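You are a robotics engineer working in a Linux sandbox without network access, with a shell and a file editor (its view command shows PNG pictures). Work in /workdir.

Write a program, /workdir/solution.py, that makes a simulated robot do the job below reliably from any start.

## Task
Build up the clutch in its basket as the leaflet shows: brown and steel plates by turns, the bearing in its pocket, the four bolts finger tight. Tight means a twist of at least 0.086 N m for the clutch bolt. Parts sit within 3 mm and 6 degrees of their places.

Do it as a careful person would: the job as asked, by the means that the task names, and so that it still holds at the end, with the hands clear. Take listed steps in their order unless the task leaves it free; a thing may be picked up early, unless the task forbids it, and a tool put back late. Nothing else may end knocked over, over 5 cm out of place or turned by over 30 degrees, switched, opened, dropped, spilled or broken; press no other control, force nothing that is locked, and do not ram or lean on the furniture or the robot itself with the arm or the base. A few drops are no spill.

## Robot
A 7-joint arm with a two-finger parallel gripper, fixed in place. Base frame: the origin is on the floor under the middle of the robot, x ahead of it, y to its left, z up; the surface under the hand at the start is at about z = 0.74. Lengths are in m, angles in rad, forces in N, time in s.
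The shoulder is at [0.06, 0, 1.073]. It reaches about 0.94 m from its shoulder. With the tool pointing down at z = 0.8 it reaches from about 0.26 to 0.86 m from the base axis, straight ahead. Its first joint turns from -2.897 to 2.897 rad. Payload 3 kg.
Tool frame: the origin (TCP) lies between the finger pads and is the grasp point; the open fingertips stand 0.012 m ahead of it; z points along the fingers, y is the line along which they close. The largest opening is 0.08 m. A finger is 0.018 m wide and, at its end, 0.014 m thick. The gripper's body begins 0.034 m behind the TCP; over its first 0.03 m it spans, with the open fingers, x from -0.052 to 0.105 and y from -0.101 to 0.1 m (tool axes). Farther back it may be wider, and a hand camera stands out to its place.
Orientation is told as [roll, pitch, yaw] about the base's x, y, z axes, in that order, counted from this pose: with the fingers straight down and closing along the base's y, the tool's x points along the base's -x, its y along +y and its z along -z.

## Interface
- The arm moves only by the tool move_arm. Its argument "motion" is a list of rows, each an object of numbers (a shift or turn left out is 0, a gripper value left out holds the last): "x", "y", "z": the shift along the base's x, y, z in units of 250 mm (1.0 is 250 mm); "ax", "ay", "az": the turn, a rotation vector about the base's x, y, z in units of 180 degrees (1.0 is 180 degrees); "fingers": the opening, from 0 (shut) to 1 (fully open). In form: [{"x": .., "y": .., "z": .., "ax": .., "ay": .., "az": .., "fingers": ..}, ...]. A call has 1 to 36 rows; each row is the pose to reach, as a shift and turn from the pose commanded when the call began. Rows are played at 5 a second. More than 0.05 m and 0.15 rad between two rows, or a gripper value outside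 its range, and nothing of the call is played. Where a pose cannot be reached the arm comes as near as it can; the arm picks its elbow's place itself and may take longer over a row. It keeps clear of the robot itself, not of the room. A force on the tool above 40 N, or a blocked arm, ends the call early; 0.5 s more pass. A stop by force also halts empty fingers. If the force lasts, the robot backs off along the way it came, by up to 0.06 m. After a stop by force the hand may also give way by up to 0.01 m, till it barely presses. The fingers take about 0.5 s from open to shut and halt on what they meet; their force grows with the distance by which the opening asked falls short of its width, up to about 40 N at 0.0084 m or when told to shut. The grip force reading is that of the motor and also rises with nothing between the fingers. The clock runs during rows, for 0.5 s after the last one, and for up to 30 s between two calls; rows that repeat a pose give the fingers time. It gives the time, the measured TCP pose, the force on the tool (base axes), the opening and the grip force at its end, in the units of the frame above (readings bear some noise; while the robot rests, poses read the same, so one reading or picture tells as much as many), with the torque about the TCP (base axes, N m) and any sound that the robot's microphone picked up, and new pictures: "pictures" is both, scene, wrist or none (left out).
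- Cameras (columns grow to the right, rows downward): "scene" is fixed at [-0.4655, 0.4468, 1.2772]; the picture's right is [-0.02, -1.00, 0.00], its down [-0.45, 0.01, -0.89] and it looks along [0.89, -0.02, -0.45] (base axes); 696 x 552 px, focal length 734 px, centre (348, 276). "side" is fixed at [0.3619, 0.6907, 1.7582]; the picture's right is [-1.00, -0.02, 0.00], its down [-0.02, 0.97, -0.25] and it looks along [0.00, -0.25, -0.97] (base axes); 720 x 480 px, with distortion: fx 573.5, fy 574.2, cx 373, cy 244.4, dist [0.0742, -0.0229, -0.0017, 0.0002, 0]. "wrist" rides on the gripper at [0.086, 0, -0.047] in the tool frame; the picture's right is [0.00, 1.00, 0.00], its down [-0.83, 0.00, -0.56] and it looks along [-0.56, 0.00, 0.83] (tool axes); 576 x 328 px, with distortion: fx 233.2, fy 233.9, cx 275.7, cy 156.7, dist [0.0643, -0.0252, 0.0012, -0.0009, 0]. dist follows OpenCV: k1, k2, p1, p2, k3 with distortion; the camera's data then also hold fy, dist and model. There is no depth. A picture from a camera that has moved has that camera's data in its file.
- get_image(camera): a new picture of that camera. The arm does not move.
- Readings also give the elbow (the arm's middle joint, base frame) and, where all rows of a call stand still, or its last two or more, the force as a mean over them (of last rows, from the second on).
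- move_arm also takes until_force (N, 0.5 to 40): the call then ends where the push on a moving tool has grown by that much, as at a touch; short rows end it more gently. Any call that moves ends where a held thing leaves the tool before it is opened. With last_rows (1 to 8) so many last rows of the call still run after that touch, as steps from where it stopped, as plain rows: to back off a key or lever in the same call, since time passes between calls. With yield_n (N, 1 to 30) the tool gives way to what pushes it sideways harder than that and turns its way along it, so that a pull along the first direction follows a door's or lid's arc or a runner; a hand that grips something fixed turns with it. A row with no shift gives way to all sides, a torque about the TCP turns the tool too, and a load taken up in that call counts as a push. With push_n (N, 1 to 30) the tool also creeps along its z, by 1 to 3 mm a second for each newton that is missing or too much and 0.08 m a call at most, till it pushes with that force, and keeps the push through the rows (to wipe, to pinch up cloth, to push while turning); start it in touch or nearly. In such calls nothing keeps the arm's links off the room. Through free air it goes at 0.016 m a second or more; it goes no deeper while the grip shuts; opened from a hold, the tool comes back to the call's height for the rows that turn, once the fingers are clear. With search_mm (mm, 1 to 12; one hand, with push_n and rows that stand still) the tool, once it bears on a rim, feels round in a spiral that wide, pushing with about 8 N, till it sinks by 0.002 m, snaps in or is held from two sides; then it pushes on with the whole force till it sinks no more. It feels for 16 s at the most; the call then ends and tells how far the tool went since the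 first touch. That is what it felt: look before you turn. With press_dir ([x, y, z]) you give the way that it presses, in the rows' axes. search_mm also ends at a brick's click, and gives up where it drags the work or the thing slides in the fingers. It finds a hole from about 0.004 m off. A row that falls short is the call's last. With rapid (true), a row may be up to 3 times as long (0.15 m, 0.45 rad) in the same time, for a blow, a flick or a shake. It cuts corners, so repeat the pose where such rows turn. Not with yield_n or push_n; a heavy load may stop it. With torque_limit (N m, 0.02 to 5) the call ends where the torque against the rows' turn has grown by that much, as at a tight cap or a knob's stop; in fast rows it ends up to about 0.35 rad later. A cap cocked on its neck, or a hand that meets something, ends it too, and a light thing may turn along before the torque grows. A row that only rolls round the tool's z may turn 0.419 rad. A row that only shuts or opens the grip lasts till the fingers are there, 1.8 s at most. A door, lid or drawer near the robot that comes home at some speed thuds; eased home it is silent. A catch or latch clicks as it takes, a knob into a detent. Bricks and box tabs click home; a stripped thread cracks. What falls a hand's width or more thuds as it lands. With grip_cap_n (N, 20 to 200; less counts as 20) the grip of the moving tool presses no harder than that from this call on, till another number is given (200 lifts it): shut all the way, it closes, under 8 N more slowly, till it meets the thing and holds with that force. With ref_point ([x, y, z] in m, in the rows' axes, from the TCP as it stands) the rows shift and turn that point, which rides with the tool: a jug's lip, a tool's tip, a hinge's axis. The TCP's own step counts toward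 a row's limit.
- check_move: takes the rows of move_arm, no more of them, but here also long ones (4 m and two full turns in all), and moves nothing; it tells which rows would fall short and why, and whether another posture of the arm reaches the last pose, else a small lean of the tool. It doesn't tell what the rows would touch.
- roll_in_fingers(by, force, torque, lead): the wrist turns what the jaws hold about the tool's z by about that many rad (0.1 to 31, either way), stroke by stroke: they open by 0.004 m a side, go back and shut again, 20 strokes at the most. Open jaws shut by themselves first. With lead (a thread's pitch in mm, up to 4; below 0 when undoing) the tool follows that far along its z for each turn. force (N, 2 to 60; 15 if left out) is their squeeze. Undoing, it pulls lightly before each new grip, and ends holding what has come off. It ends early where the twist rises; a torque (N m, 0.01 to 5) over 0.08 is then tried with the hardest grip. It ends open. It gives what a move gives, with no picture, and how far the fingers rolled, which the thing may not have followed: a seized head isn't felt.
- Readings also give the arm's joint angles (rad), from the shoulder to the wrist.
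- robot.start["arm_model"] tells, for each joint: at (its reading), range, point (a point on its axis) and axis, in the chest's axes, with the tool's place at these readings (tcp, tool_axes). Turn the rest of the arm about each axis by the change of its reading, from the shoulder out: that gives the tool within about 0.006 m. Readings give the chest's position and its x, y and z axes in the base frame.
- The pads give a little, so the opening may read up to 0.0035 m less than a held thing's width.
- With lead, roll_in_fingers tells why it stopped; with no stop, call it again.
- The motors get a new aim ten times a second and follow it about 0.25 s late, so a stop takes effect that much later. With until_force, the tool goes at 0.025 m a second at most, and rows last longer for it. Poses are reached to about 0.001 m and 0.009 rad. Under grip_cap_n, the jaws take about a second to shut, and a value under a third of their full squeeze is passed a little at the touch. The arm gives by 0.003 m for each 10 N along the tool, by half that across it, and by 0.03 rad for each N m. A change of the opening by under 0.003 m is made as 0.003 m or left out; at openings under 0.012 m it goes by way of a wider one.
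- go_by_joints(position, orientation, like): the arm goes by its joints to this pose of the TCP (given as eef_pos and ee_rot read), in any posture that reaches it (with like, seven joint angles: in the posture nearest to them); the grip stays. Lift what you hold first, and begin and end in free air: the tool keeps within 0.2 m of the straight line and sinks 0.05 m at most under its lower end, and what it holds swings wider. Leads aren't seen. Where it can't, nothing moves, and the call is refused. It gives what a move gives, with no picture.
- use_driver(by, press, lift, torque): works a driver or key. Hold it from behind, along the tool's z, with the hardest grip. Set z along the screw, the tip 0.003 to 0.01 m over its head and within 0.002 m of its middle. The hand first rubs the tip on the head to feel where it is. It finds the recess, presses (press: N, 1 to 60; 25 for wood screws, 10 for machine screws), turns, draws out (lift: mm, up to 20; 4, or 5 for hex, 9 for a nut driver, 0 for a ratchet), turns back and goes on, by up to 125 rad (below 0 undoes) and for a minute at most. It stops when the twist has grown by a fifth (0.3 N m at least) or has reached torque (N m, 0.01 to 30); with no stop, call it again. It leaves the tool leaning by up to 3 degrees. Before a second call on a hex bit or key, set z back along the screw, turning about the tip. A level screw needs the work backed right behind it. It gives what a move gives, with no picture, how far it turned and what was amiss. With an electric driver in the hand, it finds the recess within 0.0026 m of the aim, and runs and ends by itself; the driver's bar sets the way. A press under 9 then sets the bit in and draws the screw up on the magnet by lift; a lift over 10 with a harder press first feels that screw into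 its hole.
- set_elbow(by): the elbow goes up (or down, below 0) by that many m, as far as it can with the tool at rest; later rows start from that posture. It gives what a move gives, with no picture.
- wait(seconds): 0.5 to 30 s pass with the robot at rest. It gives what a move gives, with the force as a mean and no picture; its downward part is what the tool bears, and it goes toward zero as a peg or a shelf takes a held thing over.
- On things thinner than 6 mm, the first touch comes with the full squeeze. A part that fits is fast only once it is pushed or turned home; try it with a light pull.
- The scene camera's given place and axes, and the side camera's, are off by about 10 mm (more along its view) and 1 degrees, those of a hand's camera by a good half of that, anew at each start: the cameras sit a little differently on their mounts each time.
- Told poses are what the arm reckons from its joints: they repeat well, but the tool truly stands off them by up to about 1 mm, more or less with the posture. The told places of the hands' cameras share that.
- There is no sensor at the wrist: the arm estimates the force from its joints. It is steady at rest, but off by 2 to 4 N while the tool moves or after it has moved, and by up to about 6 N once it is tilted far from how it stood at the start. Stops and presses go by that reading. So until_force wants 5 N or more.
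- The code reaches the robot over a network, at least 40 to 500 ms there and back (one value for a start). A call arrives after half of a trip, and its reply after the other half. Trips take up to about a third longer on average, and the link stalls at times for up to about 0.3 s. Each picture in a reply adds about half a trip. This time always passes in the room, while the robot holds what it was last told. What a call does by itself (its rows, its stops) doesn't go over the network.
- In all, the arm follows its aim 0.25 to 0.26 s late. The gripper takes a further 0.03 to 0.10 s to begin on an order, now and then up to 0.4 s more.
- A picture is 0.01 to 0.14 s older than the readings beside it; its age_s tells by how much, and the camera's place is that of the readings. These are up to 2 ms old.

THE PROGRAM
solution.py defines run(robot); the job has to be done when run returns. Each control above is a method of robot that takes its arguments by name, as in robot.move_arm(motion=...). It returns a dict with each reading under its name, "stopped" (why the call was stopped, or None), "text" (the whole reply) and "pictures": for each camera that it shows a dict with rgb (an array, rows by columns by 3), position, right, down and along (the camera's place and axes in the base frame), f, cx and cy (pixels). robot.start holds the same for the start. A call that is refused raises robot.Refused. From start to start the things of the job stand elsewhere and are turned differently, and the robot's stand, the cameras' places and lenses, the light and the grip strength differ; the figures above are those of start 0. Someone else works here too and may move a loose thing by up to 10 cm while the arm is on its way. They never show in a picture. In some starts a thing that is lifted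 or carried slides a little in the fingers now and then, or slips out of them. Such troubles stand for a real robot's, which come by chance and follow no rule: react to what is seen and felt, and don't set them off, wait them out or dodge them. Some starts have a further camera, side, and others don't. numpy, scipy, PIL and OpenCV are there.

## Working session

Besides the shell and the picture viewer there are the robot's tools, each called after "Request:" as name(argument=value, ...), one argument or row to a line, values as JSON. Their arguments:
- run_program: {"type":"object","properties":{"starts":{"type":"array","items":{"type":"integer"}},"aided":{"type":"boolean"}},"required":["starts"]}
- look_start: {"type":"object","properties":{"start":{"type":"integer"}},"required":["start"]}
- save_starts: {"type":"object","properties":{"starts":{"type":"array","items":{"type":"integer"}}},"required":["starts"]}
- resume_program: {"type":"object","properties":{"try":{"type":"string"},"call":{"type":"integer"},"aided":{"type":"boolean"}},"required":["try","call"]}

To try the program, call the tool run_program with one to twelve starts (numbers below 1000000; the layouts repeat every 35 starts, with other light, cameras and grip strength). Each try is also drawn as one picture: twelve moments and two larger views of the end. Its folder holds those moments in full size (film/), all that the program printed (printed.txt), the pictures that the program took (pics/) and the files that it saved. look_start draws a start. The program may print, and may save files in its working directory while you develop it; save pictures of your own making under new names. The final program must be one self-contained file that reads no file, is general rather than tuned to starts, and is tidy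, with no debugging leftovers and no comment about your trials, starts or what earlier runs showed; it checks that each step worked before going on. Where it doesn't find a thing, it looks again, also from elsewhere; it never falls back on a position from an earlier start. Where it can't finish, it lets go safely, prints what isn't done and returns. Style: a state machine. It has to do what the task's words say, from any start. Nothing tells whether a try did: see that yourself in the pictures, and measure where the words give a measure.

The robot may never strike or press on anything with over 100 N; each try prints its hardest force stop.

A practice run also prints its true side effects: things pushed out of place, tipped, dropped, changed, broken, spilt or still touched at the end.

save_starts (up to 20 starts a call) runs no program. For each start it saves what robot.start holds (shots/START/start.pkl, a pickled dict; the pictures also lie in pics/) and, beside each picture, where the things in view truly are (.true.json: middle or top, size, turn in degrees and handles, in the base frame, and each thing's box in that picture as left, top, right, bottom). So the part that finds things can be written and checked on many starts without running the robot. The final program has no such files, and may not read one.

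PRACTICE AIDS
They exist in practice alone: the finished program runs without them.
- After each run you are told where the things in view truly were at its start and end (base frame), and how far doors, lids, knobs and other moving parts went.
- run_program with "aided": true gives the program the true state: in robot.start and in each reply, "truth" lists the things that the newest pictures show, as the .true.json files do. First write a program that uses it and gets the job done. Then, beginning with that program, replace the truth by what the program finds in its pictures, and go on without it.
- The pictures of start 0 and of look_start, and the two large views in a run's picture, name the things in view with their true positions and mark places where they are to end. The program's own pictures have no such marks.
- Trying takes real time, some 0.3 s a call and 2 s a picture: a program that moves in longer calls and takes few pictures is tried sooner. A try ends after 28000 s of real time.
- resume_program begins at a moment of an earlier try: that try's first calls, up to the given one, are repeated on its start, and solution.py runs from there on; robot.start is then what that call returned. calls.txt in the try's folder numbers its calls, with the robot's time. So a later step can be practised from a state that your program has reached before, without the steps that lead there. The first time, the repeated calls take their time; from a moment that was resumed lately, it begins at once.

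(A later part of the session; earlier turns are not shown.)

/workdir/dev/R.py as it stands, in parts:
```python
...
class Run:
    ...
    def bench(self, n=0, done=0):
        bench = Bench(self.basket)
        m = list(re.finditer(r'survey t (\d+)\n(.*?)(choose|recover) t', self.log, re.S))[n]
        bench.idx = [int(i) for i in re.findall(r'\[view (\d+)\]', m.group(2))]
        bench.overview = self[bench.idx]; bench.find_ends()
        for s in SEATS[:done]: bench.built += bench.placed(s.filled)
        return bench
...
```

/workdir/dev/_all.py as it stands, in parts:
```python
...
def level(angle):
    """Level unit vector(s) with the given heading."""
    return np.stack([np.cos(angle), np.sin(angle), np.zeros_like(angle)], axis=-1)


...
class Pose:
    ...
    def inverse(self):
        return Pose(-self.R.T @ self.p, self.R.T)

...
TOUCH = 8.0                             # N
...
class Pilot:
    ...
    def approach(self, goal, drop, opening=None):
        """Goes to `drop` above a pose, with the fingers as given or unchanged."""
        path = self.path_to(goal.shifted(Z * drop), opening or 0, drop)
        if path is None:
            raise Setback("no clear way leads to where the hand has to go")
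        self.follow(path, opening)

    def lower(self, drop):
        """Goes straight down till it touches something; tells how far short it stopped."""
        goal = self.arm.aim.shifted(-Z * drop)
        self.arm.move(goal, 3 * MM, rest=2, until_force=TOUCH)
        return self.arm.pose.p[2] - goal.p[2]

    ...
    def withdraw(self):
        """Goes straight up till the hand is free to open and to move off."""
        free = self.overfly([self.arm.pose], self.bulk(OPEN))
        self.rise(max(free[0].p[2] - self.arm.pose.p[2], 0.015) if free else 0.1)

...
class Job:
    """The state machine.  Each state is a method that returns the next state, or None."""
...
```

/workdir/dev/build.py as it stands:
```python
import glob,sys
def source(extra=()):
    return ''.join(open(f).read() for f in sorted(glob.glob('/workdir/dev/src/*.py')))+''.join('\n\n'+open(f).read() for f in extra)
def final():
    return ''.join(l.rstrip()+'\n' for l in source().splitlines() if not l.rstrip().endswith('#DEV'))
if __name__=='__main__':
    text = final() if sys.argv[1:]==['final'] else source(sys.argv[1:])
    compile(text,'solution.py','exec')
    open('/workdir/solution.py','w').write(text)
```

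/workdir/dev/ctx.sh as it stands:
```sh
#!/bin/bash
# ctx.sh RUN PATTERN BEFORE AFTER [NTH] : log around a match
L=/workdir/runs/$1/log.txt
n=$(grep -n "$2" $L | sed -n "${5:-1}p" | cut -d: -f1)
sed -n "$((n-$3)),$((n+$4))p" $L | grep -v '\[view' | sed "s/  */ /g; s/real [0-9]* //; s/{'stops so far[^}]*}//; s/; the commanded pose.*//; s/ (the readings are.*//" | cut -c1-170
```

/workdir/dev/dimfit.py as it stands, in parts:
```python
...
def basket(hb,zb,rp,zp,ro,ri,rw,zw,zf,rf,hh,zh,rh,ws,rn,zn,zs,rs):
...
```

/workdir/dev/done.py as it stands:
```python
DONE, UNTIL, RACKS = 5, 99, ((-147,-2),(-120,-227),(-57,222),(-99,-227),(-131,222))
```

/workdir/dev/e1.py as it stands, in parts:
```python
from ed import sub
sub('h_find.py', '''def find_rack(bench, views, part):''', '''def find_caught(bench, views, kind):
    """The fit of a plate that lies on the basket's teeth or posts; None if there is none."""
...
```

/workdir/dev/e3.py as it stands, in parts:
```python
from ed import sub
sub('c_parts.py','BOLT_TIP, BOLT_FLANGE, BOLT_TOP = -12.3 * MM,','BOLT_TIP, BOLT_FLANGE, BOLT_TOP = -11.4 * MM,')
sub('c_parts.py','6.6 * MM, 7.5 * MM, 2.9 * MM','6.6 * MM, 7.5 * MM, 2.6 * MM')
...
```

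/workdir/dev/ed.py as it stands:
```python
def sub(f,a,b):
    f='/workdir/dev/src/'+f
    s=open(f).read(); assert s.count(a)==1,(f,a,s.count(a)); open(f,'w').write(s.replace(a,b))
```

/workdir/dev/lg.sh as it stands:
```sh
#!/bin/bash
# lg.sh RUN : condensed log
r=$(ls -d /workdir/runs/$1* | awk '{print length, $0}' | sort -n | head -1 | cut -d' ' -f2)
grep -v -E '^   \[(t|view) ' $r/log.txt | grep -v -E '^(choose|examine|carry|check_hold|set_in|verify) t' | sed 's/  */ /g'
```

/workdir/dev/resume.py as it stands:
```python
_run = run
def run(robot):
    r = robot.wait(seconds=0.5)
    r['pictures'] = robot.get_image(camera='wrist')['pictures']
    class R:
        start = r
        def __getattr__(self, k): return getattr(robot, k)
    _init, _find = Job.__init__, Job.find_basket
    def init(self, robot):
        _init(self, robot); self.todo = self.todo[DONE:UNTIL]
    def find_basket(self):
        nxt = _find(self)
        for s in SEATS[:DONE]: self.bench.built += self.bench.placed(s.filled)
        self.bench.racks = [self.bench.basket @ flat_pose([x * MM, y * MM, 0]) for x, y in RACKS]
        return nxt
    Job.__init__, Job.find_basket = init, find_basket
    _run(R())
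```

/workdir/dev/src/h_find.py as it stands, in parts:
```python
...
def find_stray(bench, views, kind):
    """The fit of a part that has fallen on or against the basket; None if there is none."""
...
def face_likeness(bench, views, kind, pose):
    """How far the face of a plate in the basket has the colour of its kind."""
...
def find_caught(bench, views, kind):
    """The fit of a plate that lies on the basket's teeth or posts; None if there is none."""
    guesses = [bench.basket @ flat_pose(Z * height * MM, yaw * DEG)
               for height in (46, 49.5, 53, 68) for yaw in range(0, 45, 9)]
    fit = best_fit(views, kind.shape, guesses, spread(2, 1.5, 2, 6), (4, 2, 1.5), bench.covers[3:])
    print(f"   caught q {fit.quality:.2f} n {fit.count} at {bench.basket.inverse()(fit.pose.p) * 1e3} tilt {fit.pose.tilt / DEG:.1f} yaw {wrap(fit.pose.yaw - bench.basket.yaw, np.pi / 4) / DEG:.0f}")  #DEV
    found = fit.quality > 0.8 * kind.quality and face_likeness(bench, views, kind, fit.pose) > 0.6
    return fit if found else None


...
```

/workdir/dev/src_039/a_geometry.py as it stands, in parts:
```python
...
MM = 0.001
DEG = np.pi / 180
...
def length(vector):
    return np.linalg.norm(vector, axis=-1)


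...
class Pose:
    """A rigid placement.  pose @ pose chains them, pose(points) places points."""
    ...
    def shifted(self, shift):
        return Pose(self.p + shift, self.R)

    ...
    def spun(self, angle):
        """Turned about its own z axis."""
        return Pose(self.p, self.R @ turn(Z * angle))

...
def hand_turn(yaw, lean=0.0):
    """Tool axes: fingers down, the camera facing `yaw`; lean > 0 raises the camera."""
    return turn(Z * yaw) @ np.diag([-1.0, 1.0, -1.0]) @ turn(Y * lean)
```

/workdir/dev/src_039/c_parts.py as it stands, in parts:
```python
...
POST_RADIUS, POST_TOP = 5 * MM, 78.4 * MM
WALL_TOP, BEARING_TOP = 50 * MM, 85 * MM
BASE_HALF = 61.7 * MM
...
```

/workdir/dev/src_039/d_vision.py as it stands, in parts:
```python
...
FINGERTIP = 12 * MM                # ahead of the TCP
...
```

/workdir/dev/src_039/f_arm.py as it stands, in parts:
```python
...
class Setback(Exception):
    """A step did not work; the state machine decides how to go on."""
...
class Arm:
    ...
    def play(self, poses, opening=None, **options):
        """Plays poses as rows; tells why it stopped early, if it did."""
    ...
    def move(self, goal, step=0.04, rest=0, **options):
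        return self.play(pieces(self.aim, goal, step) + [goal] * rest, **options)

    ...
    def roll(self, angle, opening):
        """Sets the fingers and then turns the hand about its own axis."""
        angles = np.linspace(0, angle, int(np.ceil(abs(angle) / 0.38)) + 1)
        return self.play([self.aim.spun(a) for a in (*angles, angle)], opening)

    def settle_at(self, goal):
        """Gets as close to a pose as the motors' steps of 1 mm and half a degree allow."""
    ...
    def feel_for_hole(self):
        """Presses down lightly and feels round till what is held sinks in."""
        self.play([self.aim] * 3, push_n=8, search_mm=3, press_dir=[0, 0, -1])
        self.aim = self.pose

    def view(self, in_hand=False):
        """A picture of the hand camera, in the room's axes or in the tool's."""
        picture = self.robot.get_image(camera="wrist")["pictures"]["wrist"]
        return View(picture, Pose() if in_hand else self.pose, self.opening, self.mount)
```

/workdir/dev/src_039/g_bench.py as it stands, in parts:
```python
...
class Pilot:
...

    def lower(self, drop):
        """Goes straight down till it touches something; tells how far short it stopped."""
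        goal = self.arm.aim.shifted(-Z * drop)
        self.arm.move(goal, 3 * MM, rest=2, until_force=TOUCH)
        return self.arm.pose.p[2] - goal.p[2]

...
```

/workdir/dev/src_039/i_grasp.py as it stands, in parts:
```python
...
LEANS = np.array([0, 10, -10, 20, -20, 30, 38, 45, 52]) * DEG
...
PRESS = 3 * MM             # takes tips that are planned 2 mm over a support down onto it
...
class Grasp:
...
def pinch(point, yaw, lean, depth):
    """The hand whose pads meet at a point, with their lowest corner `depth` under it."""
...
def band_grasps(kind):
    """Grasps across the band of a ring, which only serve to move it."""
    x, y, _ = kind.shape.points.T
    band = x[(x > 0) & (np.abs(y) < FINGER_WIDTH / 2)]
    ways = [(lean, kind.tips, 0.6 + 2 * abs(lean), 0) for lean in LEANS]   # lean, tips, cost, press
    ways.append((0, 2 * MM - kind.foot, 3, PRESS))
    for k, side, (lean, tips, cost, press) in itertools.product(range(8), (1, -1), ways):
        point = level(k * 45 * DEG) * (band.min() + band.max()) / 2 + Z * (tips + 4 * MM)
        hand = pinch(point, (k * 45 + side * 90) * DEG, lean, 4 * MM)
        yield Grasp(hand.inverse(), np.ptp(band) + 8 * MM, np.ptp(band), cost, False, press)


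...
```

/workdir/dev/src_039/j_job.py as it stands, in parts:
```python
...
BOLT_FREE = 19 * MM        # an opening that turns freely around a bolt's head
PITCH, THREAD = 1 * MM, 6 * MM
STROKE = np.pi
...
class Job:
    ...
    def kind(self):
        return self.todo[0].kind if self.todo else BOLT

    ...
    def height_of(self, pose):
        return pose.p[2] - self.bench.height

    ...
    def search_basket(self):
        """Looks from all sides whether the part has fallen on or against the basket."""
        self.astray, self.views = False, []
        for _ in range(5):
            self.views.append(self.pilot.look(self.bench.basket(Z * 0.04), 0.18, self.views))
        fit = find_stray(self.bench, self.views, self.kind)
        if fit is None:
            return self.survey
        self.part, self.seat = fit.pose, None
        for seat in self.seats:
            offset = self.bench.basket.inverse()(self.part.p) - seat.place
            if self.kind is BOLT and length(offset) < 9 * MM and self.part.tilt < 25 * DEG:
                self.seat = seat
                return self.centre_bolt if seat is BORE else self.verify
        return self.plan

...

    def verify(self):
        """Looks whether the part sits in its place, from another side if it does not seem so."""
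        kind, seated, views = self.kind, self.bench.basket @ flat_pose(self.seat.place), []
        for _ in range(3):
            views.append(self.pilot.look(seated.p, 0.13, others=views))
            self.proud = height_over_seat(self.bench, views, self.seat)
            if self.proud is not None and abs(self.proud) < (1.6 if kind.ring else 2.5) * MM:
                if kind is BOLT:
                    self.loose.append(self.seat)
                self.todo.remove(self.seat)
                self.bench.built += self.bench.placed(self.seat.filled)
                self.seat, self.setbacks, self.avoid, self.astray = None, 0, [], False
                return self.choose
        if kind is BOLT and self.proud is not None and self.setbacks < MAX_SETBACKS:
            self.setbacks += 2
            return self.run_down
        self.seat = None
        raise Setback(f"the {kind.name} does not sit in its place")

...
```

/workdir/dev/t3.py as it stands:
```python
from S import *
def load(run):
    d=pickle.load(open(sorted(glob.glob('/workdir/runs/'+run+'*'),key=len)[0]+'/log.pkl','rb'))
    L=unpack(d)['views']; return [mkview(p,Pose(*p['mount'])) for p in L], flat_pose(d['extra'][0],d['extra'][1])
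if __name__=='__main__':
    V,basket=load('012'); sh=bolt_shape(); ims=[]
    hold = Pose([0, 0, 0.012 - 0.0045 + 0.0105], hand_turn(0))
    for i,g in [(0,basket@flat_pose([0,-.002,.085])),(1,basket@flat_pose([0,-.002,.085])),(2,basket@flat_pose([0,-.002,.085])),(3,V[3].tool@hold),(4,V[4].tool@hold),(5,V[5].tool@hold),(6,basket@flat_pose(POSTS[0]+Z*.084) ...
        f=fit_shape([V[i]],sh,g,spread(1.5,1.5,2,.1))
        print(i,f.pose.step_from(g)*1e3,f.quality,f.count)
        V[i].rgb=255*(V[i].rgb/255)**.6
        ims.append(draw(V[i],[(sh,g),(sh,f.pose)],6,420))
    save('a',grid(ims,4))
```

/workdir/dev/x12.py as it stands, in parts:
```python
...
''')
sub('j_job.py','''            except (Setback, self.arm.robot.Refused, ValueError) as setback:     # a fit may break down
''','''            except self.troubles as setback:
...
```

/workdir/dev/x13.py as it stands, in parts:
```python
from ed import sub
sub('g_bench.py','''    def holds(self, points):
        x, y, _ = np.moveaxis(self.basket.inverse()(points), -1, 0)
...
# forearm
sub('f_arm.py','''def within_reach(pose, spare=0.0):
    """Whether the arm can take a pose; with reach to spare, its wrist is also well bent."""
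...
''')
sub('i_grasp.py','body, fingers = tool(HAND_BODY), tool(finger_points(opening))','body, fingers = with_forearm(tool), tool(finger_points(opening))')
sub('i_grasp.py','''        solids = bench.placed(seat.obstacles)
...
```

```bash
cd /workdir/dev; grep -B16 '!!!' z1.out | grep start | tail -1; cat > e2.py <<'EOF'
from ed import sub
sub('h_find.py', '''    found = fit.quality > 0.8 * kind.quality and face_likeness(bench, views, kind, fit.pose) > 0.6
    return fit if found else None
''', '''    found = fit.quality > 0.9 * kind.quality and fit.pose.p[2] > bench.height + HUB_TOP + MM
    return fit if found and face_likeness(bench, views, kind, fit.pose) > 0.6 else None
''')
sub('c_parts.py', 'WALL_TOP, BEARING_TOP = 50 * MM, 85 * MM', 'HUB_TOP, WALL_TOP, BEARING_TOP = 43.8 * MM, 50 * MM, 85 * MM')
sub('f_arm.py', '''        """Presses down lightly and feels round till what is held sinks in."""
        self.play([self.aim] * 3, push_n=8, search_mm=3, press_dir=[0, 0, -1])
        self.aim = self.pose
''', '''        """Presses down lightly and feels round till what is held sinks in."""
        upright = self.aim.R
        if self.play([self.aim] * 3, push_n=8, search_mm=3, press_dir=[0, 0, -1]):
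            return
        self.aim = self.pose
        for _ in range(3):          # a search that runs out leaves the arm twisted and pushing
            push = np.multiply(self.reply["ft_force"], [1, 1, 0])
            if length(push) > 4:
                self.move(self.aim.shifted(push * 0.2 * MM), rest=2)
        self.settle_at(Pose(self.pose.p, upright))
''')
sub('j_job.py', '''        fit = find_stray(self.bench, self.views, self.kind)
        if fit is None:
            return self.survey
''', '''        fit = find_caught(self.bench, self.views, self.kind) if self.kind.ring else None
        if fit is not None:
            self.part, self.seat, self.astray = fit.pose, self.todo[0], True
            return self.work_in
        fit = find_stray(self.bench, self.views, self.kind)
        if fit is None:
            return self.survey
''')
sub('j_job.py', '''    def verify(self):''', '''    def work_in(self):
        """Presses on a plate that has caught, and turns it till it drops between the teeth."""
        arm, sweep = self.arm, 50 * DEG
        yaw = self.bench.basket.yaw + 90 * DEG * (self.setbacks % 2) + sweep / 2
        hand = Pose(self.bench.basket(Z * (self.height_of(self.part) + FINGERTIP)), hand_turn(yaw))
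        self.pilot.approach(hand.spun(sweep / 2), 0.045, ON_BAND)
        arm.settle_at(hand.spun(sweep / 2).shifted(Z * 0.045))
        if self.pilot.lower(0.04) > 2 * MM:
            raise Setback(f"the fingers do not get at the {self.kind.name}")
        arm.roll(-sweep / 2, ON_BAND)
        self.pilot.lower(0.008)
        start = arm.aim.shifted(-Z * MM)
        arm.play([start.spun(angle) for angle in np.linspace(0, sweep, 18)])
        arm.move(arm.aim.shifted(Z * 4 * MM))
        arm.roll(-sweep / 2, ON_BAND)
        self.pilot.withdraw()
        return self.verify

    def verify(self):''')
sub('j_job.py', '''PITCH, THREAD =''', '''ON_BAND = 61 * MM          # an opening at which both fingertips stand on a plate in the basket
PITCH, THREAD =''')
EOF
python3 e2.py; grep -n "def finger_sections" -A16 src/*.py; grep -n "FINGERTIP\b" src/d_vision.py src/a_geometry.py src/b_shapes.py | head
```

```text
039_start116
src/d_vision.py:12:def finger_sections(opening, side):
src/d_vision.py-13-    """Corners of the cross sections of a finger, in tool axes."""
src/d_vision.py-14-    return np.array([[[x, side * (opening / 2 + y), z] for x in (-half, half) for y in faces]
src/d_vision.py-15-                     for z, half, *faces in FINGER_SECTIONS])
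src/d_vision.py-16-
src/d_vision.py-17-
src/d_vision.py-18-def ramp(value, none, full):
src/d_vision.py-19-    return np.clip((value - none) / (full - none), 0, 1)
src/d_vision.py-20-
src/d_vision.py-21-
src/d_vision.py-22-def bench_colour(rgb):
src/d_vision.py-23-    """Log colour of the green bench in a picture: the reference for all other colours."""
src/d_vision.py-24-    log = np.log(cv2.blur(rgb, (5, 5))[::3, ::3].reshape(-1, 3) + 4)
src/d_vision.py-25-    over_red, over_blue = log[:, 1] - log[:, 0], log[:, 1] - log[:, 2]
src/d_vision.py-26-    green = (over_red + over_blue > 0.3) & (over_red > 0.1) & (over_blue > 0)
src/d_vision.py-27-    return np.median(log[green] if green.sum() > 50 else log, axis=0)
src/d_vision.py-28-
src/d_vision.py:5:FINGERTIP = 12 * MM                # ahead of the TCP
```

```bash
cd /workdir/dev; sed -n 1,11p src/d_vision.py; cat > e3.py <<'EOF'
from ed import sub
s = open('src/j_job.py').read()
a = s.index('    def work_in(self):'); b = s.index('    def verify(self):')
s = s[:a] + '''    def work_in(self):
        """Presses on a plate that has caught, and turns it till it drops between the teeth."""
        arm, sweep = self.arm, 48 * DEG
        yaw = self.bench.basket.yaw + 90 * DEG * (self.setbacks % 2) + sweep / 2
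        hand = Pose(self.bench.basket(Z * (self.height_of(self.part) + FINGERTIP)), hand_turn(yaw))
        self.pilot.approach(hand, 0.04, ON_BAND)
        arm.settle_at(hand.shifted(Z * 0.04))
        if self.pilot.lower(0.045) > 8 * MM:
            raise Setback(f"the fingers do not get at the {self.kind.name}")
        pressing = arm.aim.shifted(-Z * MM)
        arm.play([pressing.spun(angle) for angle in np.linspace(0, sweep, 18)])
        self.pilot.withdraw()
        return self.verify

''' + s[b:]
s = s.replace('ON_BAND = 61 * MM ', 'ON_BAND = 59 * MM ')
open('src/j_job.py', 'w').write(s)
EOF
python3 e3.py; echo "DONE, UNTIL, RACKS = 3, 4, ()" > done.py; python3 build.py log.py done.py resume.py; grep -n "def verify" -A3 ../solution.py | head -5
```

```text
# ------------------------------------------------------------------ seeing

FINGERTIP = 12 * MM                # ahead of the TCP
FINGER_WIDTH = 18 * MM
FINGER_SECTIONS = MM * np.array([  # z, half width, inner and outer face beyond the opening
    [12, 9, 0, 14], [-8, 9, 0, 15], [-8, 9, 7, 16], [-26, 10.5, 17, 26], [-36, 10.5, 12, 26]])
EDGE_CHANNELS = np.array([[1 / 3, 1 / 3, 1 / 3], [1.0, -1.0, 0.0], [0.0, -1.0, 1.0]])


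1975:    def verify(self):
1976-        """Looks whether the part sits in its place, from another side if it does not seem so."""
1977-        kind, seated, views = self.kind, self.bench.basket @ flat_pose(self.seat.place), []
1978-        for _ in range(3):
```

```bash
cd /workdir/dev; python3 - <<'EOF'
s = open('resume.py').read()
s = s.replace("    Job.__init__, Job.find_basket = init, find_basket\n", """    Job.__init__, Job.find_basket = init, find_basket
    if 'FIRST' in globals():
        _survey = Job.survey
        def survey(self):
            Job.survey = _survey; _survey(self)
            return getattr(self, FIRST)
        Job.survey = survey
""")
open('resume.py','w').write(s)
EOF
printf "DONE, UNTIL, RACKS = 3, 4, ()\nFIRST='search_basket'\n" > done.py; python3 build.py log.py done.py resume.py
```

```text
(no output)
```

Request:
resume_program(
  try="039_start116",
  call=104,
)

```text
start 116: the program ran to its end; ended at 691 s after 233 calls; force stops 5, the hardest at 52 N; side effects: none; picture: runs/040_start116/film.png
truly, at the start (base frame, m): friction plate middle [0.45, 0.38, 0.752], turned -48.0 degrees; steel plate middle [0.625, 0.187, 0.747], turned -42.0 degrees; friction plate middle [0.302, 0.535, 0.752], turned -45.0 degrees; steel plate middle [0.741, 0.298, 0.751], turned -45.0 degrees; friction plate middle [0.394, 0.625, 0.752], turned -44.0 degrees; steel plate middle [0.794, 0.394, 0.751], turned -45.0 degrees; friction plate middle [0.496, 0.725, 0.752], turned -49.0 degrees; pressure plate middle [0.636, 0.627, 0.749], turned -44.0 degrees; clutch spring middle [0.555, 0.597, 0.752], turned 143.0 degrees; clutch spring middle [0.466, 0.282, 0.752], turned 23.0 degrees; clutch spring middle [0.573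, 0.261, 0.752], turned 85.0 degrees; clutch spring middle [0.462, 0.553, 0.752], turned -173.0 degrees; lifter plate middle [0.344, 0.427, 0.749], turned -47.0 degrees; release bearing middle [0.509, 0.252, 0.745], turned 157.0 degrees; clutch bolt middle [0.581, 0.305, 0.748], turned 133.0 degrees; clutch bolt middle [0.603, 0.418, 0.748], turned -92.0 degrees
truly, at the end (base frame, m): friction plate middle [0.562, 0.481, 0.767], turned -45.0 degrees; steel plate middle [0.562, 0.482, 0.77], turned -43.0 degrees; friction plate middle [0.302, 0.535, 0.752], turned -45.0 degrees; steel plate middle [0.562, 0.482, 0.774], turned -45.0 degrees; friction plate middle [0.394, 0.625, 0.752], turned -44.0 degrees; steel plate middle [0.563, 0.482, 0.772], turned -135.0 degrees; friction plate middle [0.496, 0.725, 0.752], turned -49.0 degrees; pressure plate middle [0.636, 0.627, 0.749], turned -44.0 degrees; clutch spring middle [0.555, 0.597, 0.752], turned 143.0 degrees; clutch spring middle [0.466, 0.282, 0.752], turned 23.0 degrees; clutch spring middle [0.573, 0.261, 0.752], turned 85.0 degrees; clutch spring middle [0.462, 0.553, 0.752], turned -173.0 degrees; lifter plate middle [0.344, 0.427, 0.749], turned -47.0 degrees; release bearing middle [0.509, 0.252, 0.745], turned 157.0 degrees; clutch bolt middle [0.581, 0.305, 0.748], turned 133.0 degrees; clutch bolt middle [0.603, 0.418, 0.748], turned -92.0 degrees
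Setback: the steel plate does not sit in its place (t 360)
Setback: the steel plate does not sit in its place (t 534)
The clutch is built up and its bolts are tight. (t 691)
```

```bash
cd /workdir/dev; ./lg.sh 040_start116 | cut -c1-150 | head -90; ./lg.sh 039_start116 | grep -E "^ seated|^pick|^Setback" | head -12
```

```text
find_basket t 242
survey t 272
search_basket t 300
 caught q 0.81 n 691 at [-0.28 -0.15 45.69] tilt 0.0 yaw -6
 face 1.00 n 212
work_in t 325
 seated q 0.39 n 124 off [ 0.7 -0.18 4.29 -0.85 1.47 3.2 ]
 face 1.00 n 41
 seated q 0.46 n 254 off [ 0.15 -0.1 -5.39 0.74 -1.09 20.07]
 face 1.00 n 82
 seated q 0.50 n 382 off [ 0.22 0.09 -5.64 0.94 -0.01 24.36]
 face 1.00 n 123
Setback: the steel plate does not sit in its place
recover t 360
search_basket t 364
 caught q 0.30 n 816 at [-0.07 0.19 53.44] tilt 1.0 yaw -17
 stray steel plate q 0.27 n 501 at [-10.5 12.43 55. ] tilt 31.0
survey t 387
 measure steel plate q 0.78 at [ 102.13 -225.91 11.92] tilt 0.2
 measure steel plate q 0.65 at [ -3.14 -256.2 11.62] tilt 12.5
 measure steel plate q 0.46 at [155.09 50.53 4.61] tilt 0.5
 measure steel plate q 0.21 at [ 59.89 -287.07 11.78] tilt 0.2
 measure steel plate q 0.23 at [179.32 215.29 12.09] tilt 0.0
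 measure steel plate q 0.18 at [ 159.6 -272.73 1.71] tilt 0.1
 measure steel plate q 0.15 at [ 37.23 -197.66 12.11] tilt 0.2
 measure steel plate q 0.94 at [ 102.75 -225.94 12.12] tilt 0.2
plan t 445
 rack 0.43 at [ 85.78 -225.98 0. ] yaw 0
 grasp cost 4.41 own 1.30 final False twist 107 lean 20 r 797 yaw 90 room 23 obstruction 0.00 tips 6.5
 measure brown plate q 0.65 at [123.59 220.02 13.51] tilt 0.3
 measure brown plate q 0.84 at [-146.81 222.26 13.73] tilt 0.1
 measure brown plate q 0.68 at [-18.22 220.43 12.64] tilt 0.5
 measure brown plate q 0.21 at [ -1.94 -281.22 3.34] tilt 0.1
 measure brown plate q 0.21 at [ 56.8 236.89 3.04] tilt 0.0
 measure brown plate q 0.14 at [ 77.79 276.28 12.99] tilt 0.0
 measure brown plate q 0.24 at [ 89.1 -226.29 12.39] tilt 0.2
pick t 445
 hover q 0.90 n 150 moved [-0.34 -0.2 -0.12 -0.05 0.37 0.48]
put_down t 461
 measure steel plate q 0.86 at [ 26.02 -226.45 13.15] tilt 1.8
plan t 478
 rack 0.50 at [ -48.22 -226.6 0. ] yaw 0
 grasp cost 0.58 own 0.00 final True twist 108 lean 2 r 760 yaw 90 room 26 obstruction 0.00 tips 7.3
pick t 478
 hover q 0.85 n 140 moved [-0.07 -0.14 -0.12 -4.66 -2.94 0.09]
 release at [ 0. 0. 49.6], twist 1 lean 0 w 37.2
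 hold same 0.48 n 120 other 0.66 n 118 [-0.22 0.18 -1.53 1.09 42.77 2.83]
 in hand q 0.66 n 118 moved [-0.22 0.18 -1.53 1.09 42.77 2.83] slide 1.6
 off by [ 0.13 -0.59 -0.15 -1.09 -1.72 -3.15]
 part at [-0.13 -0.07 67.55]
 searched, part at [-0.18 -0.12 51.05]
 seated q 0.50 n 127 off [ 0.39 -0.08 -3.08 -0.18 0.29 0.88]
 face 1.00 n 44
 seated q 0.57 n 254 off [ 0.71 -0.04 -3.42 3.16 2.13 -0.48]
 face 1.00 n 88
 seated q 0.58 n 381 off [ 0.7 0.06 -3.52 1.75 3.19 -0.16]
 face 1.00 n 132
Setback: the steel plate does not sit in its place
recover t 534
search_basket t 538
 caught q 0.30 n 863 at [ 0.17 -0.12 53.5 ] tilt 0.5 yaw -18
 stray steel plate q 0.26 n 574 at [ 1.76 -14.78 56.64] tilt 30.7
survey t 562
 measure steel plate q 0.81 at [ -3.23 -256.05 12.04] tilt 12.9
 measure steel plate q 0.46 at [154.97 50.34 5.06] tilt 0.2
 measure steel plate q 0.18 at [188.63 208.8 2.2 ] tilt 0.2
 measure steel plate q 0.17 at [ 53.55 253.49 11.87] tilt 0.1
 measure steel plate q 0.84 at [ -3.12 -256.14 11.78] tilt 12.8
plan t 642
 rack 0.49 at [ 64.7 -226.3 0. ] yaw 0
 grasp cost 1.18 own 0.70 final True twist 23 lean 13 r 743 yaw 1 room 26 obstruction 0.00 tips 1.9
pick t 642
 hover q 0.82 n 153 moved [-0. -0.33 0.03 0.14 -1.17 -3.31]
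 release at [ 0. 0. 48.6], twist 1 lean 0 w 37.2
 hold same 0.69 n 122 other 0.69 n 122 [-0.04 0.2 -0.01 3.63 3.01 -0.25]
 in hand q 0.69 n 122 moved [-0.05 0.2 -0. 3.73 2.87 -0.06] slide 0.2
 off by [-0.08 0.35 0.11 -2.5 -4.12 -2.39]
 part at [ 0.13 0.48 49.01]
 seated q 0.54 n 128 off [ 0.05 -0.03 -1.16 0.26 -0.16 -2.39]
 face 1.00 n 44
tighten t 687
finish t 687
The clutch is built up and its bolts are tight.
real time 272
pick t 76
 seated q 0.63 n 97 off [-0.23 -0.61 -0.3 -0.05 0.56 -5.5 ]
pick t 134
pick t 170
Setback: the hand was stopped on its way up: stopped in row 3: the force on the tool passed its limit at 40 N (the readings are from after the stop); the commanded pose is now the measured one
Setback: the hand was stopped on its way up: stopped in row 3: the force on the tool passed its limit at 40 N (the readings are from after the stop); the commanded pose is now the measured one
Setback: the hand was stopped on its way up: stopped in row 3: the force on the tool passed its limit at 50 N (the readings are from after the stop); the commanded pose is now the measured one
Setback: the hand was stopped on its way up: stopped in row 4: the force on the tool passed its limit at 52 N (the readings are from after the stop); the commanded pose is now the measured one
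 seated q 0.62 n 146 off [-0.29 -0.37 14.98 0.01 -0.72 -3.2 ]
 seated q 0.58 n 290 off [-0.33 -0.23 14.64 1.96 -0.32 3.1 ]
 seated q 0.60 n 434 off [-0.19 -0.32 14.44 2.28 1.39 6.72]
Setback: the steel plate does not sit in its place
```

```bash
cd /workdir/dev; ./ctx.sh 040_start116 'work_in t' 0 14 1
```

```text
work_in t 325
 [t 332.2 n20 p [561.3 481.4 837.2] err [-0.3 -0.5 -1.1 -3.7 -3.9 0.8] F [-0.7, -0.5, -0.6, -0.03] w 59.0 g 0 ]
 [t 333.9 n4 p [561.7 482.5 838.5] err [0.4 0.1 0.3 0. 0. 0. ] F [-1.0, -0.9, -0.6, -0.06] w 59.0 g 0 ]
 [t 338.0 n17 p [561.8 482.7 796.6] err [ 0.5 0.3 3.4 0.7 1.9 -2. ] F [-0.8, -0.4, 1.4, -0.05] w 58.8 g 0 stopped in row 16: the force on the tool passed its limit at 40 
 [t 342.7 n18 p [561.7 482.9 796.5] err [-0.1 0.2 0.9 1.1 1.4 3.8] F [-1.1, 0.0, 3.4, 0.06] w 59.0 g 0 ]
 [t 345.1 n7 p [561.8 482.6 851.4] err [ 0. -0.1 -0.2 -2.4 2.2 3.8] F [-0.4, 0.6, -0.2, 0.0] w 59.0 g 0 ]
verify t 345
 [t 347.9 n7 p [549. 483.8 864.4] err [ 0.2 0.2 0.3 -2. 0. -1. ] F [-0.8, -0.3, 0.3, -0.02] w 79.9 g 0 ]
 seated q 0.39 n 124 off [ 0.7 -0.18 4.29 -0.85 1.47 3.2 ]
 face 1.00 n 41
 [t 353.8 n17 p [559.5 469.4 864.3] err [-0.4 0.3 0.2 -5. -1.9 1.2] F [-0.8, -0.2, 0.2, 0.06] w 79.9 g 0 ]
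 seated q 0.46 n 254 off [ 0.15 -0.1 -5.39 0.74 -1.09 20.07]
 face 1.00 n 82
```

```bash
cd /workdir/dev; cat > e4.py <<'EOF'
from ed import sub
sub('g_bench.py', '''    def lower(self, drop):''', '''    def lower(self, drop, step=3 * MM):''')
sub('g_bench.py', '''self.arm.move(goal, 3 * MM, rest=2, until_force=TOUCH)''', '''self.arm.move(goal, step, rest=2, until_force=TOUCH)''')
sub('j_job.py', '''        if self.pilot.lower(0.045) > 8 * MM:
            raise Setback(f"the fingers do not get at the {self.kind.name}")
''', '''        if self.pilot.lower(0.037) > 2 * MM:
            raise Setback(f"the fingers do not get at the {self.kind.name}")
        self.pilot.lower(0.008, MM)
''')
EOF
python3 e4.py
for r in ../runs/03[3-9]_*; do grep -h -B3 "grasp cost" $r/log.txt | grep -A3 -E "measure (steel|brown)" | grep "grasp cost" | awk -v r=$(basename $r) '$13>790 {print r, $0}' ; done | sed 's/  */ /g' | cut -c1-140 | head -60
python3 show.py 039_start117:46,47:169,-165,5 039_start117:66,67:144,-148,2
```

```text
033_start16 grasp cost 8.63 own 1.93 final False twist 162 lean 38 r 857 yaw 180 room 26 obstruction 3.50 tips 7.8
033_start19 grasp cost 4.25 own 1.20 final False twist 15 lean 14 r 792 yaw 7 room 26 obstruction 0.00 tips 1.2
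033_start19 grasp cost 3.98 own 0.95 final False twist 62 lean 10 r 794 yaw 89 room 26 obstruction 0.00 tips 7.6
033_start25 grasp cost 5.13 own 1.93 final False twist 160 lean 33 r 810 yaw 141 room 23 obstruction 0.00 tips 4.0
038_start100 grasp cost 3.39 own 0.35 final False twist 71 lean 10 r 793 yaw 90 room 31 obstruction 0.00 tips 8.0
038_start101 grasp cost 3.38 own 0.35 final False twist 64 lean 10 r 797 yaw 90 room 31 obstruction 0.00 tips 7.0
038_start104 grasp cost 4.80 own 1.30 final False twist 47 lean 20 r 828 yaw 90 room 26 obstruction 0.00 tips 7.7
038_start96 grasp cost 0.74 own 0.00 final True twist 67 lean 7 r 799 yaw 92 room 31 obstruction 0.00 tips 2.3
038_start98 grasp cost 4.90 own 1.65 final False twist 187 lean 22 r 835 yaw 175 room 23 obstruction 0.00 tips 2.6
038_start98 grasp cost 4.85 own 1.30 final False twist 75 lean 20 r 801 yaw 90 room 26 obstruction 0.00 tips 7.8
038_start99 grasp cost 3.75 own 0.70 final False twist 14 lean 20 r 832 yaw -1 room 26 obstruction 0.00 tips 6.7
038_start99 grasp cost 4.26 own 1.05 final False twist 164 lean 30 r 852 yaw -180 room 31 obstruction 0.00 tips 7.9
039_start113 grasp cost 4.33 own 1.30 final False twist 28 lean 12 r 806 yaw 14 room 23 obstruction 0.00 tips 4.4
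039_start113 grasp cost 1.45 own 0.70 final True twist 76 lean 0 r 792 yaw 92 room 31 obstruction 0.00 tips 9.1
039_start114 grasp cost 4.84 own 1.65 final False twist 153 lean 23 r 830 yaw 174 room 26 obstruction 0.00 tips 3.7
039_start115 grasp cost 4.59 own 1.33 final False twist 195 lean 46 r 846 yaw -144 room 31 obstruction 0.00 tips 2.8
039_start115 grasp cost 4.29 own 1.20 final False twist -7 lean 26 r 847 yaw 17 room 31 obstruction 0.00 tips 1.6
039_start116 grasp cost 4.41 own 1.30 final False twist 107 lean 20 r 797 yaw 90 room 23 obstruction 0.00 tips 6.8
039_start117 grasp cost 10.29 own 6.53 final False twist 195 lean 35 r 868 yaw -174 room 26 obstruction 0.00 tips 1.7
039_start117 grasp cost 7.78 own 4.02 final False twist 195 lean 45 r 881 yaw -177 room 26 obstruction 0.00 tips 3.6
039_start118 grasp cost 3.99 own 0.95 final False twist 67 lean 10 r 794 yaw 90 room 26 obstruction 0.00 tips 7.7
039_start118 grasp cost 3.92 own 0.35 final False twist 4 lean 6 r 797 yaw -5 room 26 obstruction 0.00 tips 1.4
039_start121 grasp cost 8.63 own 1.65 final False twist 162 lean 30 r 857 yaw 180 room 26 obstruction 3.78 tips 8.2
039_start136 grasp cost 3.38 own 0.35 final False twist 63 lean 10 r 797 yaw 90 room 31 obstruction 0.00 tips 7.6
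```

View /workdir/v/a.png

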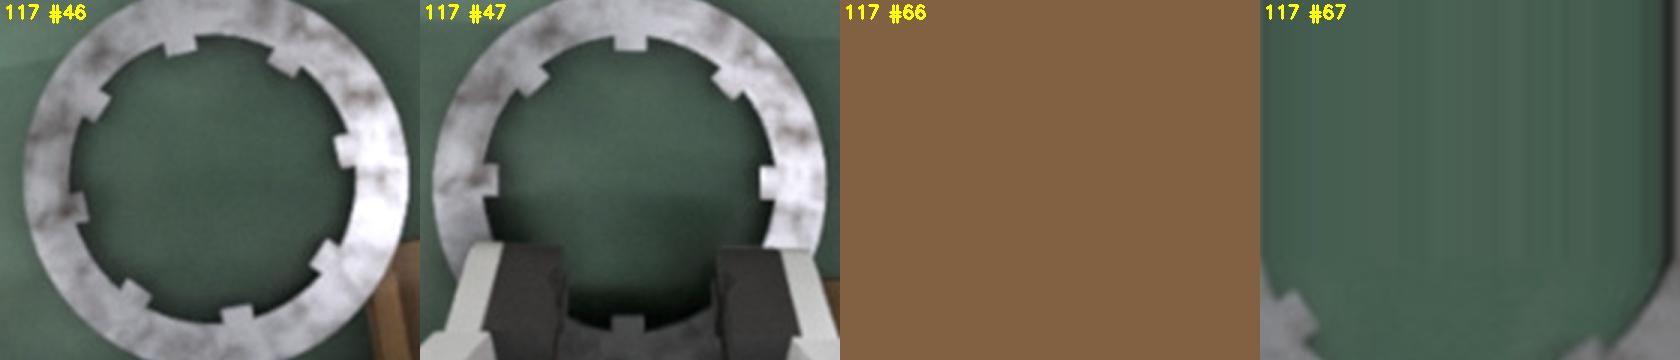

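```bash
cd /workdir/dev; cat top.py | head -30; ./lg.sh 039_start117 | grep -n -E "^survey|Setback|grasp cost|pick|put_down|measure steel plate q 0.[6-9]" | cut -c1-150 | sed -n 14,60p; python3 top.py 039_start117:0 039_start117:2
```

```text
# top.py RUN:nth_survey ... : top-down mosaic of surveys
from t3 import *
import re,sys
_c={}
def loadc(run):
    if run not in _c: _c[run]=load(run)
    return _c[run]
def survey_bench(run,n):
    V,basket=loadc(run); bench=Bench(basket)
    log=open('/workdir/runs/%s/log.txt'%run).read()
    m=list(re.finditer(r'survey t (\d+)\n(.*?)(choose|recover) t',log,re.S))[n]
    idx=[int(i) for i in re.findall(r'\[view (\d+)\]',m.group(2))]
    bench.overview=[V[i] for i in idx]; bench.find_ends(); bench.idx=idx; return bench
def mosaic(bench,cell=1*MM):
    plan=Plan(bench.basket.shifted(Z*.008),.27,.3,cell); acc=0;W=0
    for v in bench.overview:
        px=v.project(plan.points); seen=v.shows(px)
        w=seen*(unit(v.camera.p-plan.points)[...,2].clip(0)**24)+1e-20
        acc=acc+v.sample(v.smooth,px)*w[...,None]*(95/np.exp(v.reference[1]));W=W+w
    return np.clip(acc/W[...,None],0,255).astype(np.uint8)[::-1,::-1].copy()
if __name__=='__main__':
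    ims=[]
    for a in sys.argv[1:]:
        run,n=a.split(':'); b=survey_bench(run,int(n)); print(a,b.idx); im=mosaic(b); cv2.putText(im,a,(3,18),0,.6,(255,255,0),2); ims.append(im)
    save('a',grid(ims,min(3,len(ims))))
64:pick t 220
76: grasp cost 0.49 own 0.00 final True twist -17 lean 0 r 717 yaw -2 room 31 obstruction 0.00 tips 7.0
77:pick t 270
86: measure steel plate q 0.93 at [ 169.41 -164.52 7.33] tilt 7.0
88: grasp cost 10.29 own 6.53 final False twist 195 lean 35 r 868 yaw -174 room 26 obstruction 0.00 tips 1.7
89:pick t 317
91:Setback: the fingers missed the steel plate
93:survey t 331
94: measure steel plate q 0.88 at [ 168.36 -190.96 7.52] tilt 7.4
100: measure steel plate q 0.90 at [ 168.3 -190.97 7.75] tilt 7.6
103: grasp cost 7.78 own 4.02 final False twist 195 lean 45 r 881 yaw -177 room 26 obstruction 0.00 tips 3.6
109:pick t 376
111:put_down t 395
112:Setback: the steel plate has slipped out of the fingers
116:survey t 430
117: measure steel plate q 0.92 at [ 143.71 -147.99 1.92] tilt 0.1
120: measure steel plate q 0.91 at [ 143.69 -147.89 2.11] tilt 0.1
123:Setback: the steel plate cannot be reached
125:survey t 505
126: measure steel plate q 0.91 at [ 143.98 -147.89 2.57] tilt 0.1
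129: measure steel plate q 0.92 at [ 143.81 -148.05 2.35] tilt 0.1
132:Setback: the steel plate cannot be reached
134:survey t 572
135: measure steel plate q 0.91 at [ 143.67 -148.08 1.81] tilt 0.2
138: measure steel plate q 0.91 at [ 143.83 -147.98 2.29] tilt 0.1
141:Setback: the steel plate cannot be reached
143:survey t 657
144: measure steel plate q 0.90 at [ 143.66 -148.05 2.49] tilt 0.2
147: measure steel plate q 0.90 at [ 143.77 -148.03 2.38] tilt 0.2
150:Setback: the steel plate cannot be reached
152:survey t 726
153: measure steel plate q 0.92 at [ 143.77 -147.93 1.93] tilt 0.2
156: measure steel plate q 0.91 at [ 143.8 -147.88 2.32] tilt 0.1
159:Setback: the steel plate cannot be reached
161:survey t 803
162: measure steel plate q 0.88 at [ 143.76 -147.95 2.04] tilt 0.1
165: measure steel plate q 0.92 at [ 143.78 -148.11 2.18] tilt 0.0
168:Setback: the steel plate cannot be reached
170:survey t 884
171: measure steel plate q 0.90 at [ 143.59 -148.17 1.89] tilt 0.2
174: measure steel plate q 0.91 at [ 143.82 -147.97 2.21] tilt 0.1
177:Setback: the steel plate cannot be reached
179:survey t 951
180: measure steel plate q 0.91 at [ 143.74 -147.93 1.99] tilt 0.2
183: measure steel plate q 0.92 at [ 143.86 -147.93 2.11] tilt 0.0
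186:Setback: the steel plate cannot be reached
188:survey t 1020
039_start117:0 [7, 8, 9, 10, 11, 12]
039_start117:2 [63, 64, 65, 66, 67, 68, 69, 70, 71, 72, 73, 74, 75]
```

View /workdir/v/a.png

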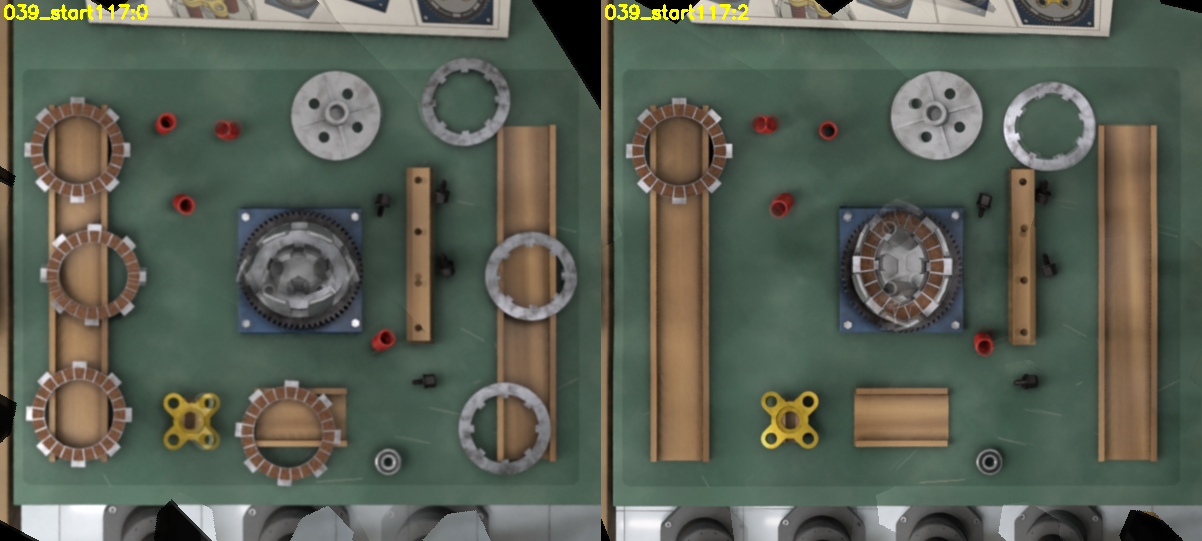

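```bash
cd /workdir/dev; cat > e5.py <<'EOF'
from ed import sub
sub('i_grasp.py', '''    ways = [(lean, kind.tips, 0.6 + 2 * abs(lean), 0) for lean in LEANS]   # lean, tips, cost, press
    ways.append((0, 2 * MM - kind.foot, 3, PRESS))
    for k, side, (lean, tips, cost, press) in itertools.product(range(8), (1, -1), ways):
        point = level(k * 45 * DEG) * (band.min() + band.max()) / 2 + Z * (tips + 4 * MM)
        hand = pinch(point, (k * 45 + side * 90) * DEG, lean, 4 * MM)
        yield Grasp(hand.inverse(), np.ptp(band) + 8 * MM, np.ptp(band), cost, False, press)
''', '''    ways = [(kind.tips, 4 * MM, 0.6, 0), (2 * MM - kind.foot, MM, 2.4, PRESS)]
    for k, side, lean, way in itertools.product(range(8), (1, -1), LEANS, ways):
        tips, depth, risk, press = way
        point = level(k * 45 * DEG) * (band.min() + band.max()) / 2 + Z * (tips + depth)
        hand = pinch(point, (k * 45 + side * 90) * DEG, lean, depth)
        yield Grasp(hand.inverse(), np.ptp(band) + 8 * MM, np.ptp(band), risk + 2 * abs(lean),
                    False, press)
''')
EOF
python3 e5.py; cat replan.py; timeout 560 python3 replan.py 28 '039_start117' '039_start115' '039_start121' '038_start99' '033_start16' '033_start25' 2>&1 | cut -c1-170
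```

```text
from R import *
import io,contextlib
KINDS={k.name:k for k in (BROWN,STEEL,PRESSURE,SPRING,LIFTER,BEARING,BOLT)}
def cases(r):
    pat=r'examine t \d+\n((?:   \[(?:t|view) [^\n]*\n)+)(?:   pocket[^\n]*\n)*   measure ([a-z ]+) q [\d.]+ at \[([^\]]*)\][^\n]*\nplan t \d+\n(?:   rack[^\n]*\n)?(   grasp cost[^\n]*)'
    for m in re.finditer(pat,r.log):
        yield [int(i) for i in re.findall(r'\[view (\d+)\]',m.group(1))],KINDS[m.group(2)],np.array(m.group(3).split(),float),m.group(4),len(re.findall('survey t',r.log[:m.start()]))-1
def replan(r,idx,kind,p,n):
    done=next(k for k,s in enumerate(SEATS) if s.kind is kind); b=r.bench(n,done); V=r[idx]; b.views=V
    f=io.StringIO()
    with contextlib.redirect_stdout(f):
        fit=measure(b,V,kind,r.basket(p*MM))
        if fit is None: return 'NO FIT',None
        rack=find_rack(b,V,fit.pose) if kind.ring else None
        seats=[SEATS[done],BORE] if kind is BOLT else [s for s in SEATS if s.kind is kind] if kind is SPRING else [SEATS[done]]
        g=plan_grasp(b,V,kind,fit.pose,rack,seats,[])
    return (f.getvalue().splitlines()[-1] if g else 'NO GRASP'),(b,fit,g,rack)
if __name__=='__main__':
    for name in sum((runs(p) for p in sys.argv[2:]),[]):
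        r=Run(name)
        for idx,kind,p,old,n in cases(r):
            if float(re.search(r'lean (\d+)',old).group(1))>=float(sys.argv[1]):
                new,_=replan(r,idx,kind,p,n)
                if new.split('own')[-1]!=old.split('own')[-1]:
                    a,c=[re.search(r'cost ([\d.]+)',x) for x in (old,new)]
                    if not c or abs(float(a.group(1))-float(c.group(1)))>0.25: print(name,idx,kind.name,p,'\n ',old[8:],'\n ',new[8:] if c else new)
039_start117 [45, 46] steel plate [ 169.41 -164.52    7.33] 
   cost 10.29 own 6.53 final False twist 195 lean 35 r 868 yaw -174 room 26 obstruction 0.00 tips 1.7 
   cost 8.79 own 5.03 final False twist 195 lean 35 r 872 yaw -175 room 26 obstruction 0.00 tips 1.4
039_start121 [52, 53] brown plate [120.91 221.3   13.68] 
   cost 8.63 own 1.65 final False twist 162 lean 30 r 857 yaw 180 room 26 obstruction 3.78 tips 8.2 
   cost 6.65 own 3.45 final False twist 162 lean 30 r 859 yaw 180 room 26 obstruction 0.00 tips 12.7
038_start99 [154, 155, 156] bolt [ 140.18 -147.97    7.39] 
   cost 4.30 own 0.66 final False twist 125 lean 38 r 840 yaw 118 room 21 obstruction 0.00 tips 1.5 
   cost 4.72 own 1.65 final False twist 6 lean 20 r 840 yaw -2 room 29 obstruction 0.00 tips 1.5
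038_start99 [165, 166, 167] bolt [ 140.24 -148.03    7.39] 
   cost 4.32 own 1.15 final False twist 140 lean 30 r 840 yaw 133 room 22 obstruction 0.00 tips 1.5 
   cost 4.72 own 1.65 final False twist 5 lean 20 r 840 yaw -2 room 29 obstruction 0.00 tips 1.5
033_start16 [52, 53] brown plate [120.67 222.2   13.34] 
   cost 8.63 own 1.93 final False twist 162 lean 38 r 857 yaw 180 room 26 obstruction 3.50 tips 7.8 
   cost 6.65 own 3.45 final False twist 162 lean 30 r 859 yaw 180 room 26 obstruction 0.00 tips 12.3
033_start16 [236, 237] bolt [ 146.71 -110.27    6.93] 
   cost 3.72 own 0.52 final False twist 156 lean 30 r 839 yaw 154 room 21 obstruction 0.00 tips 1.5 
   cost 4.00 own 0.75 final False twist 155 lean 20 r 834 yaw 154 room 21 obstruction 0.06 tips 1.5
```

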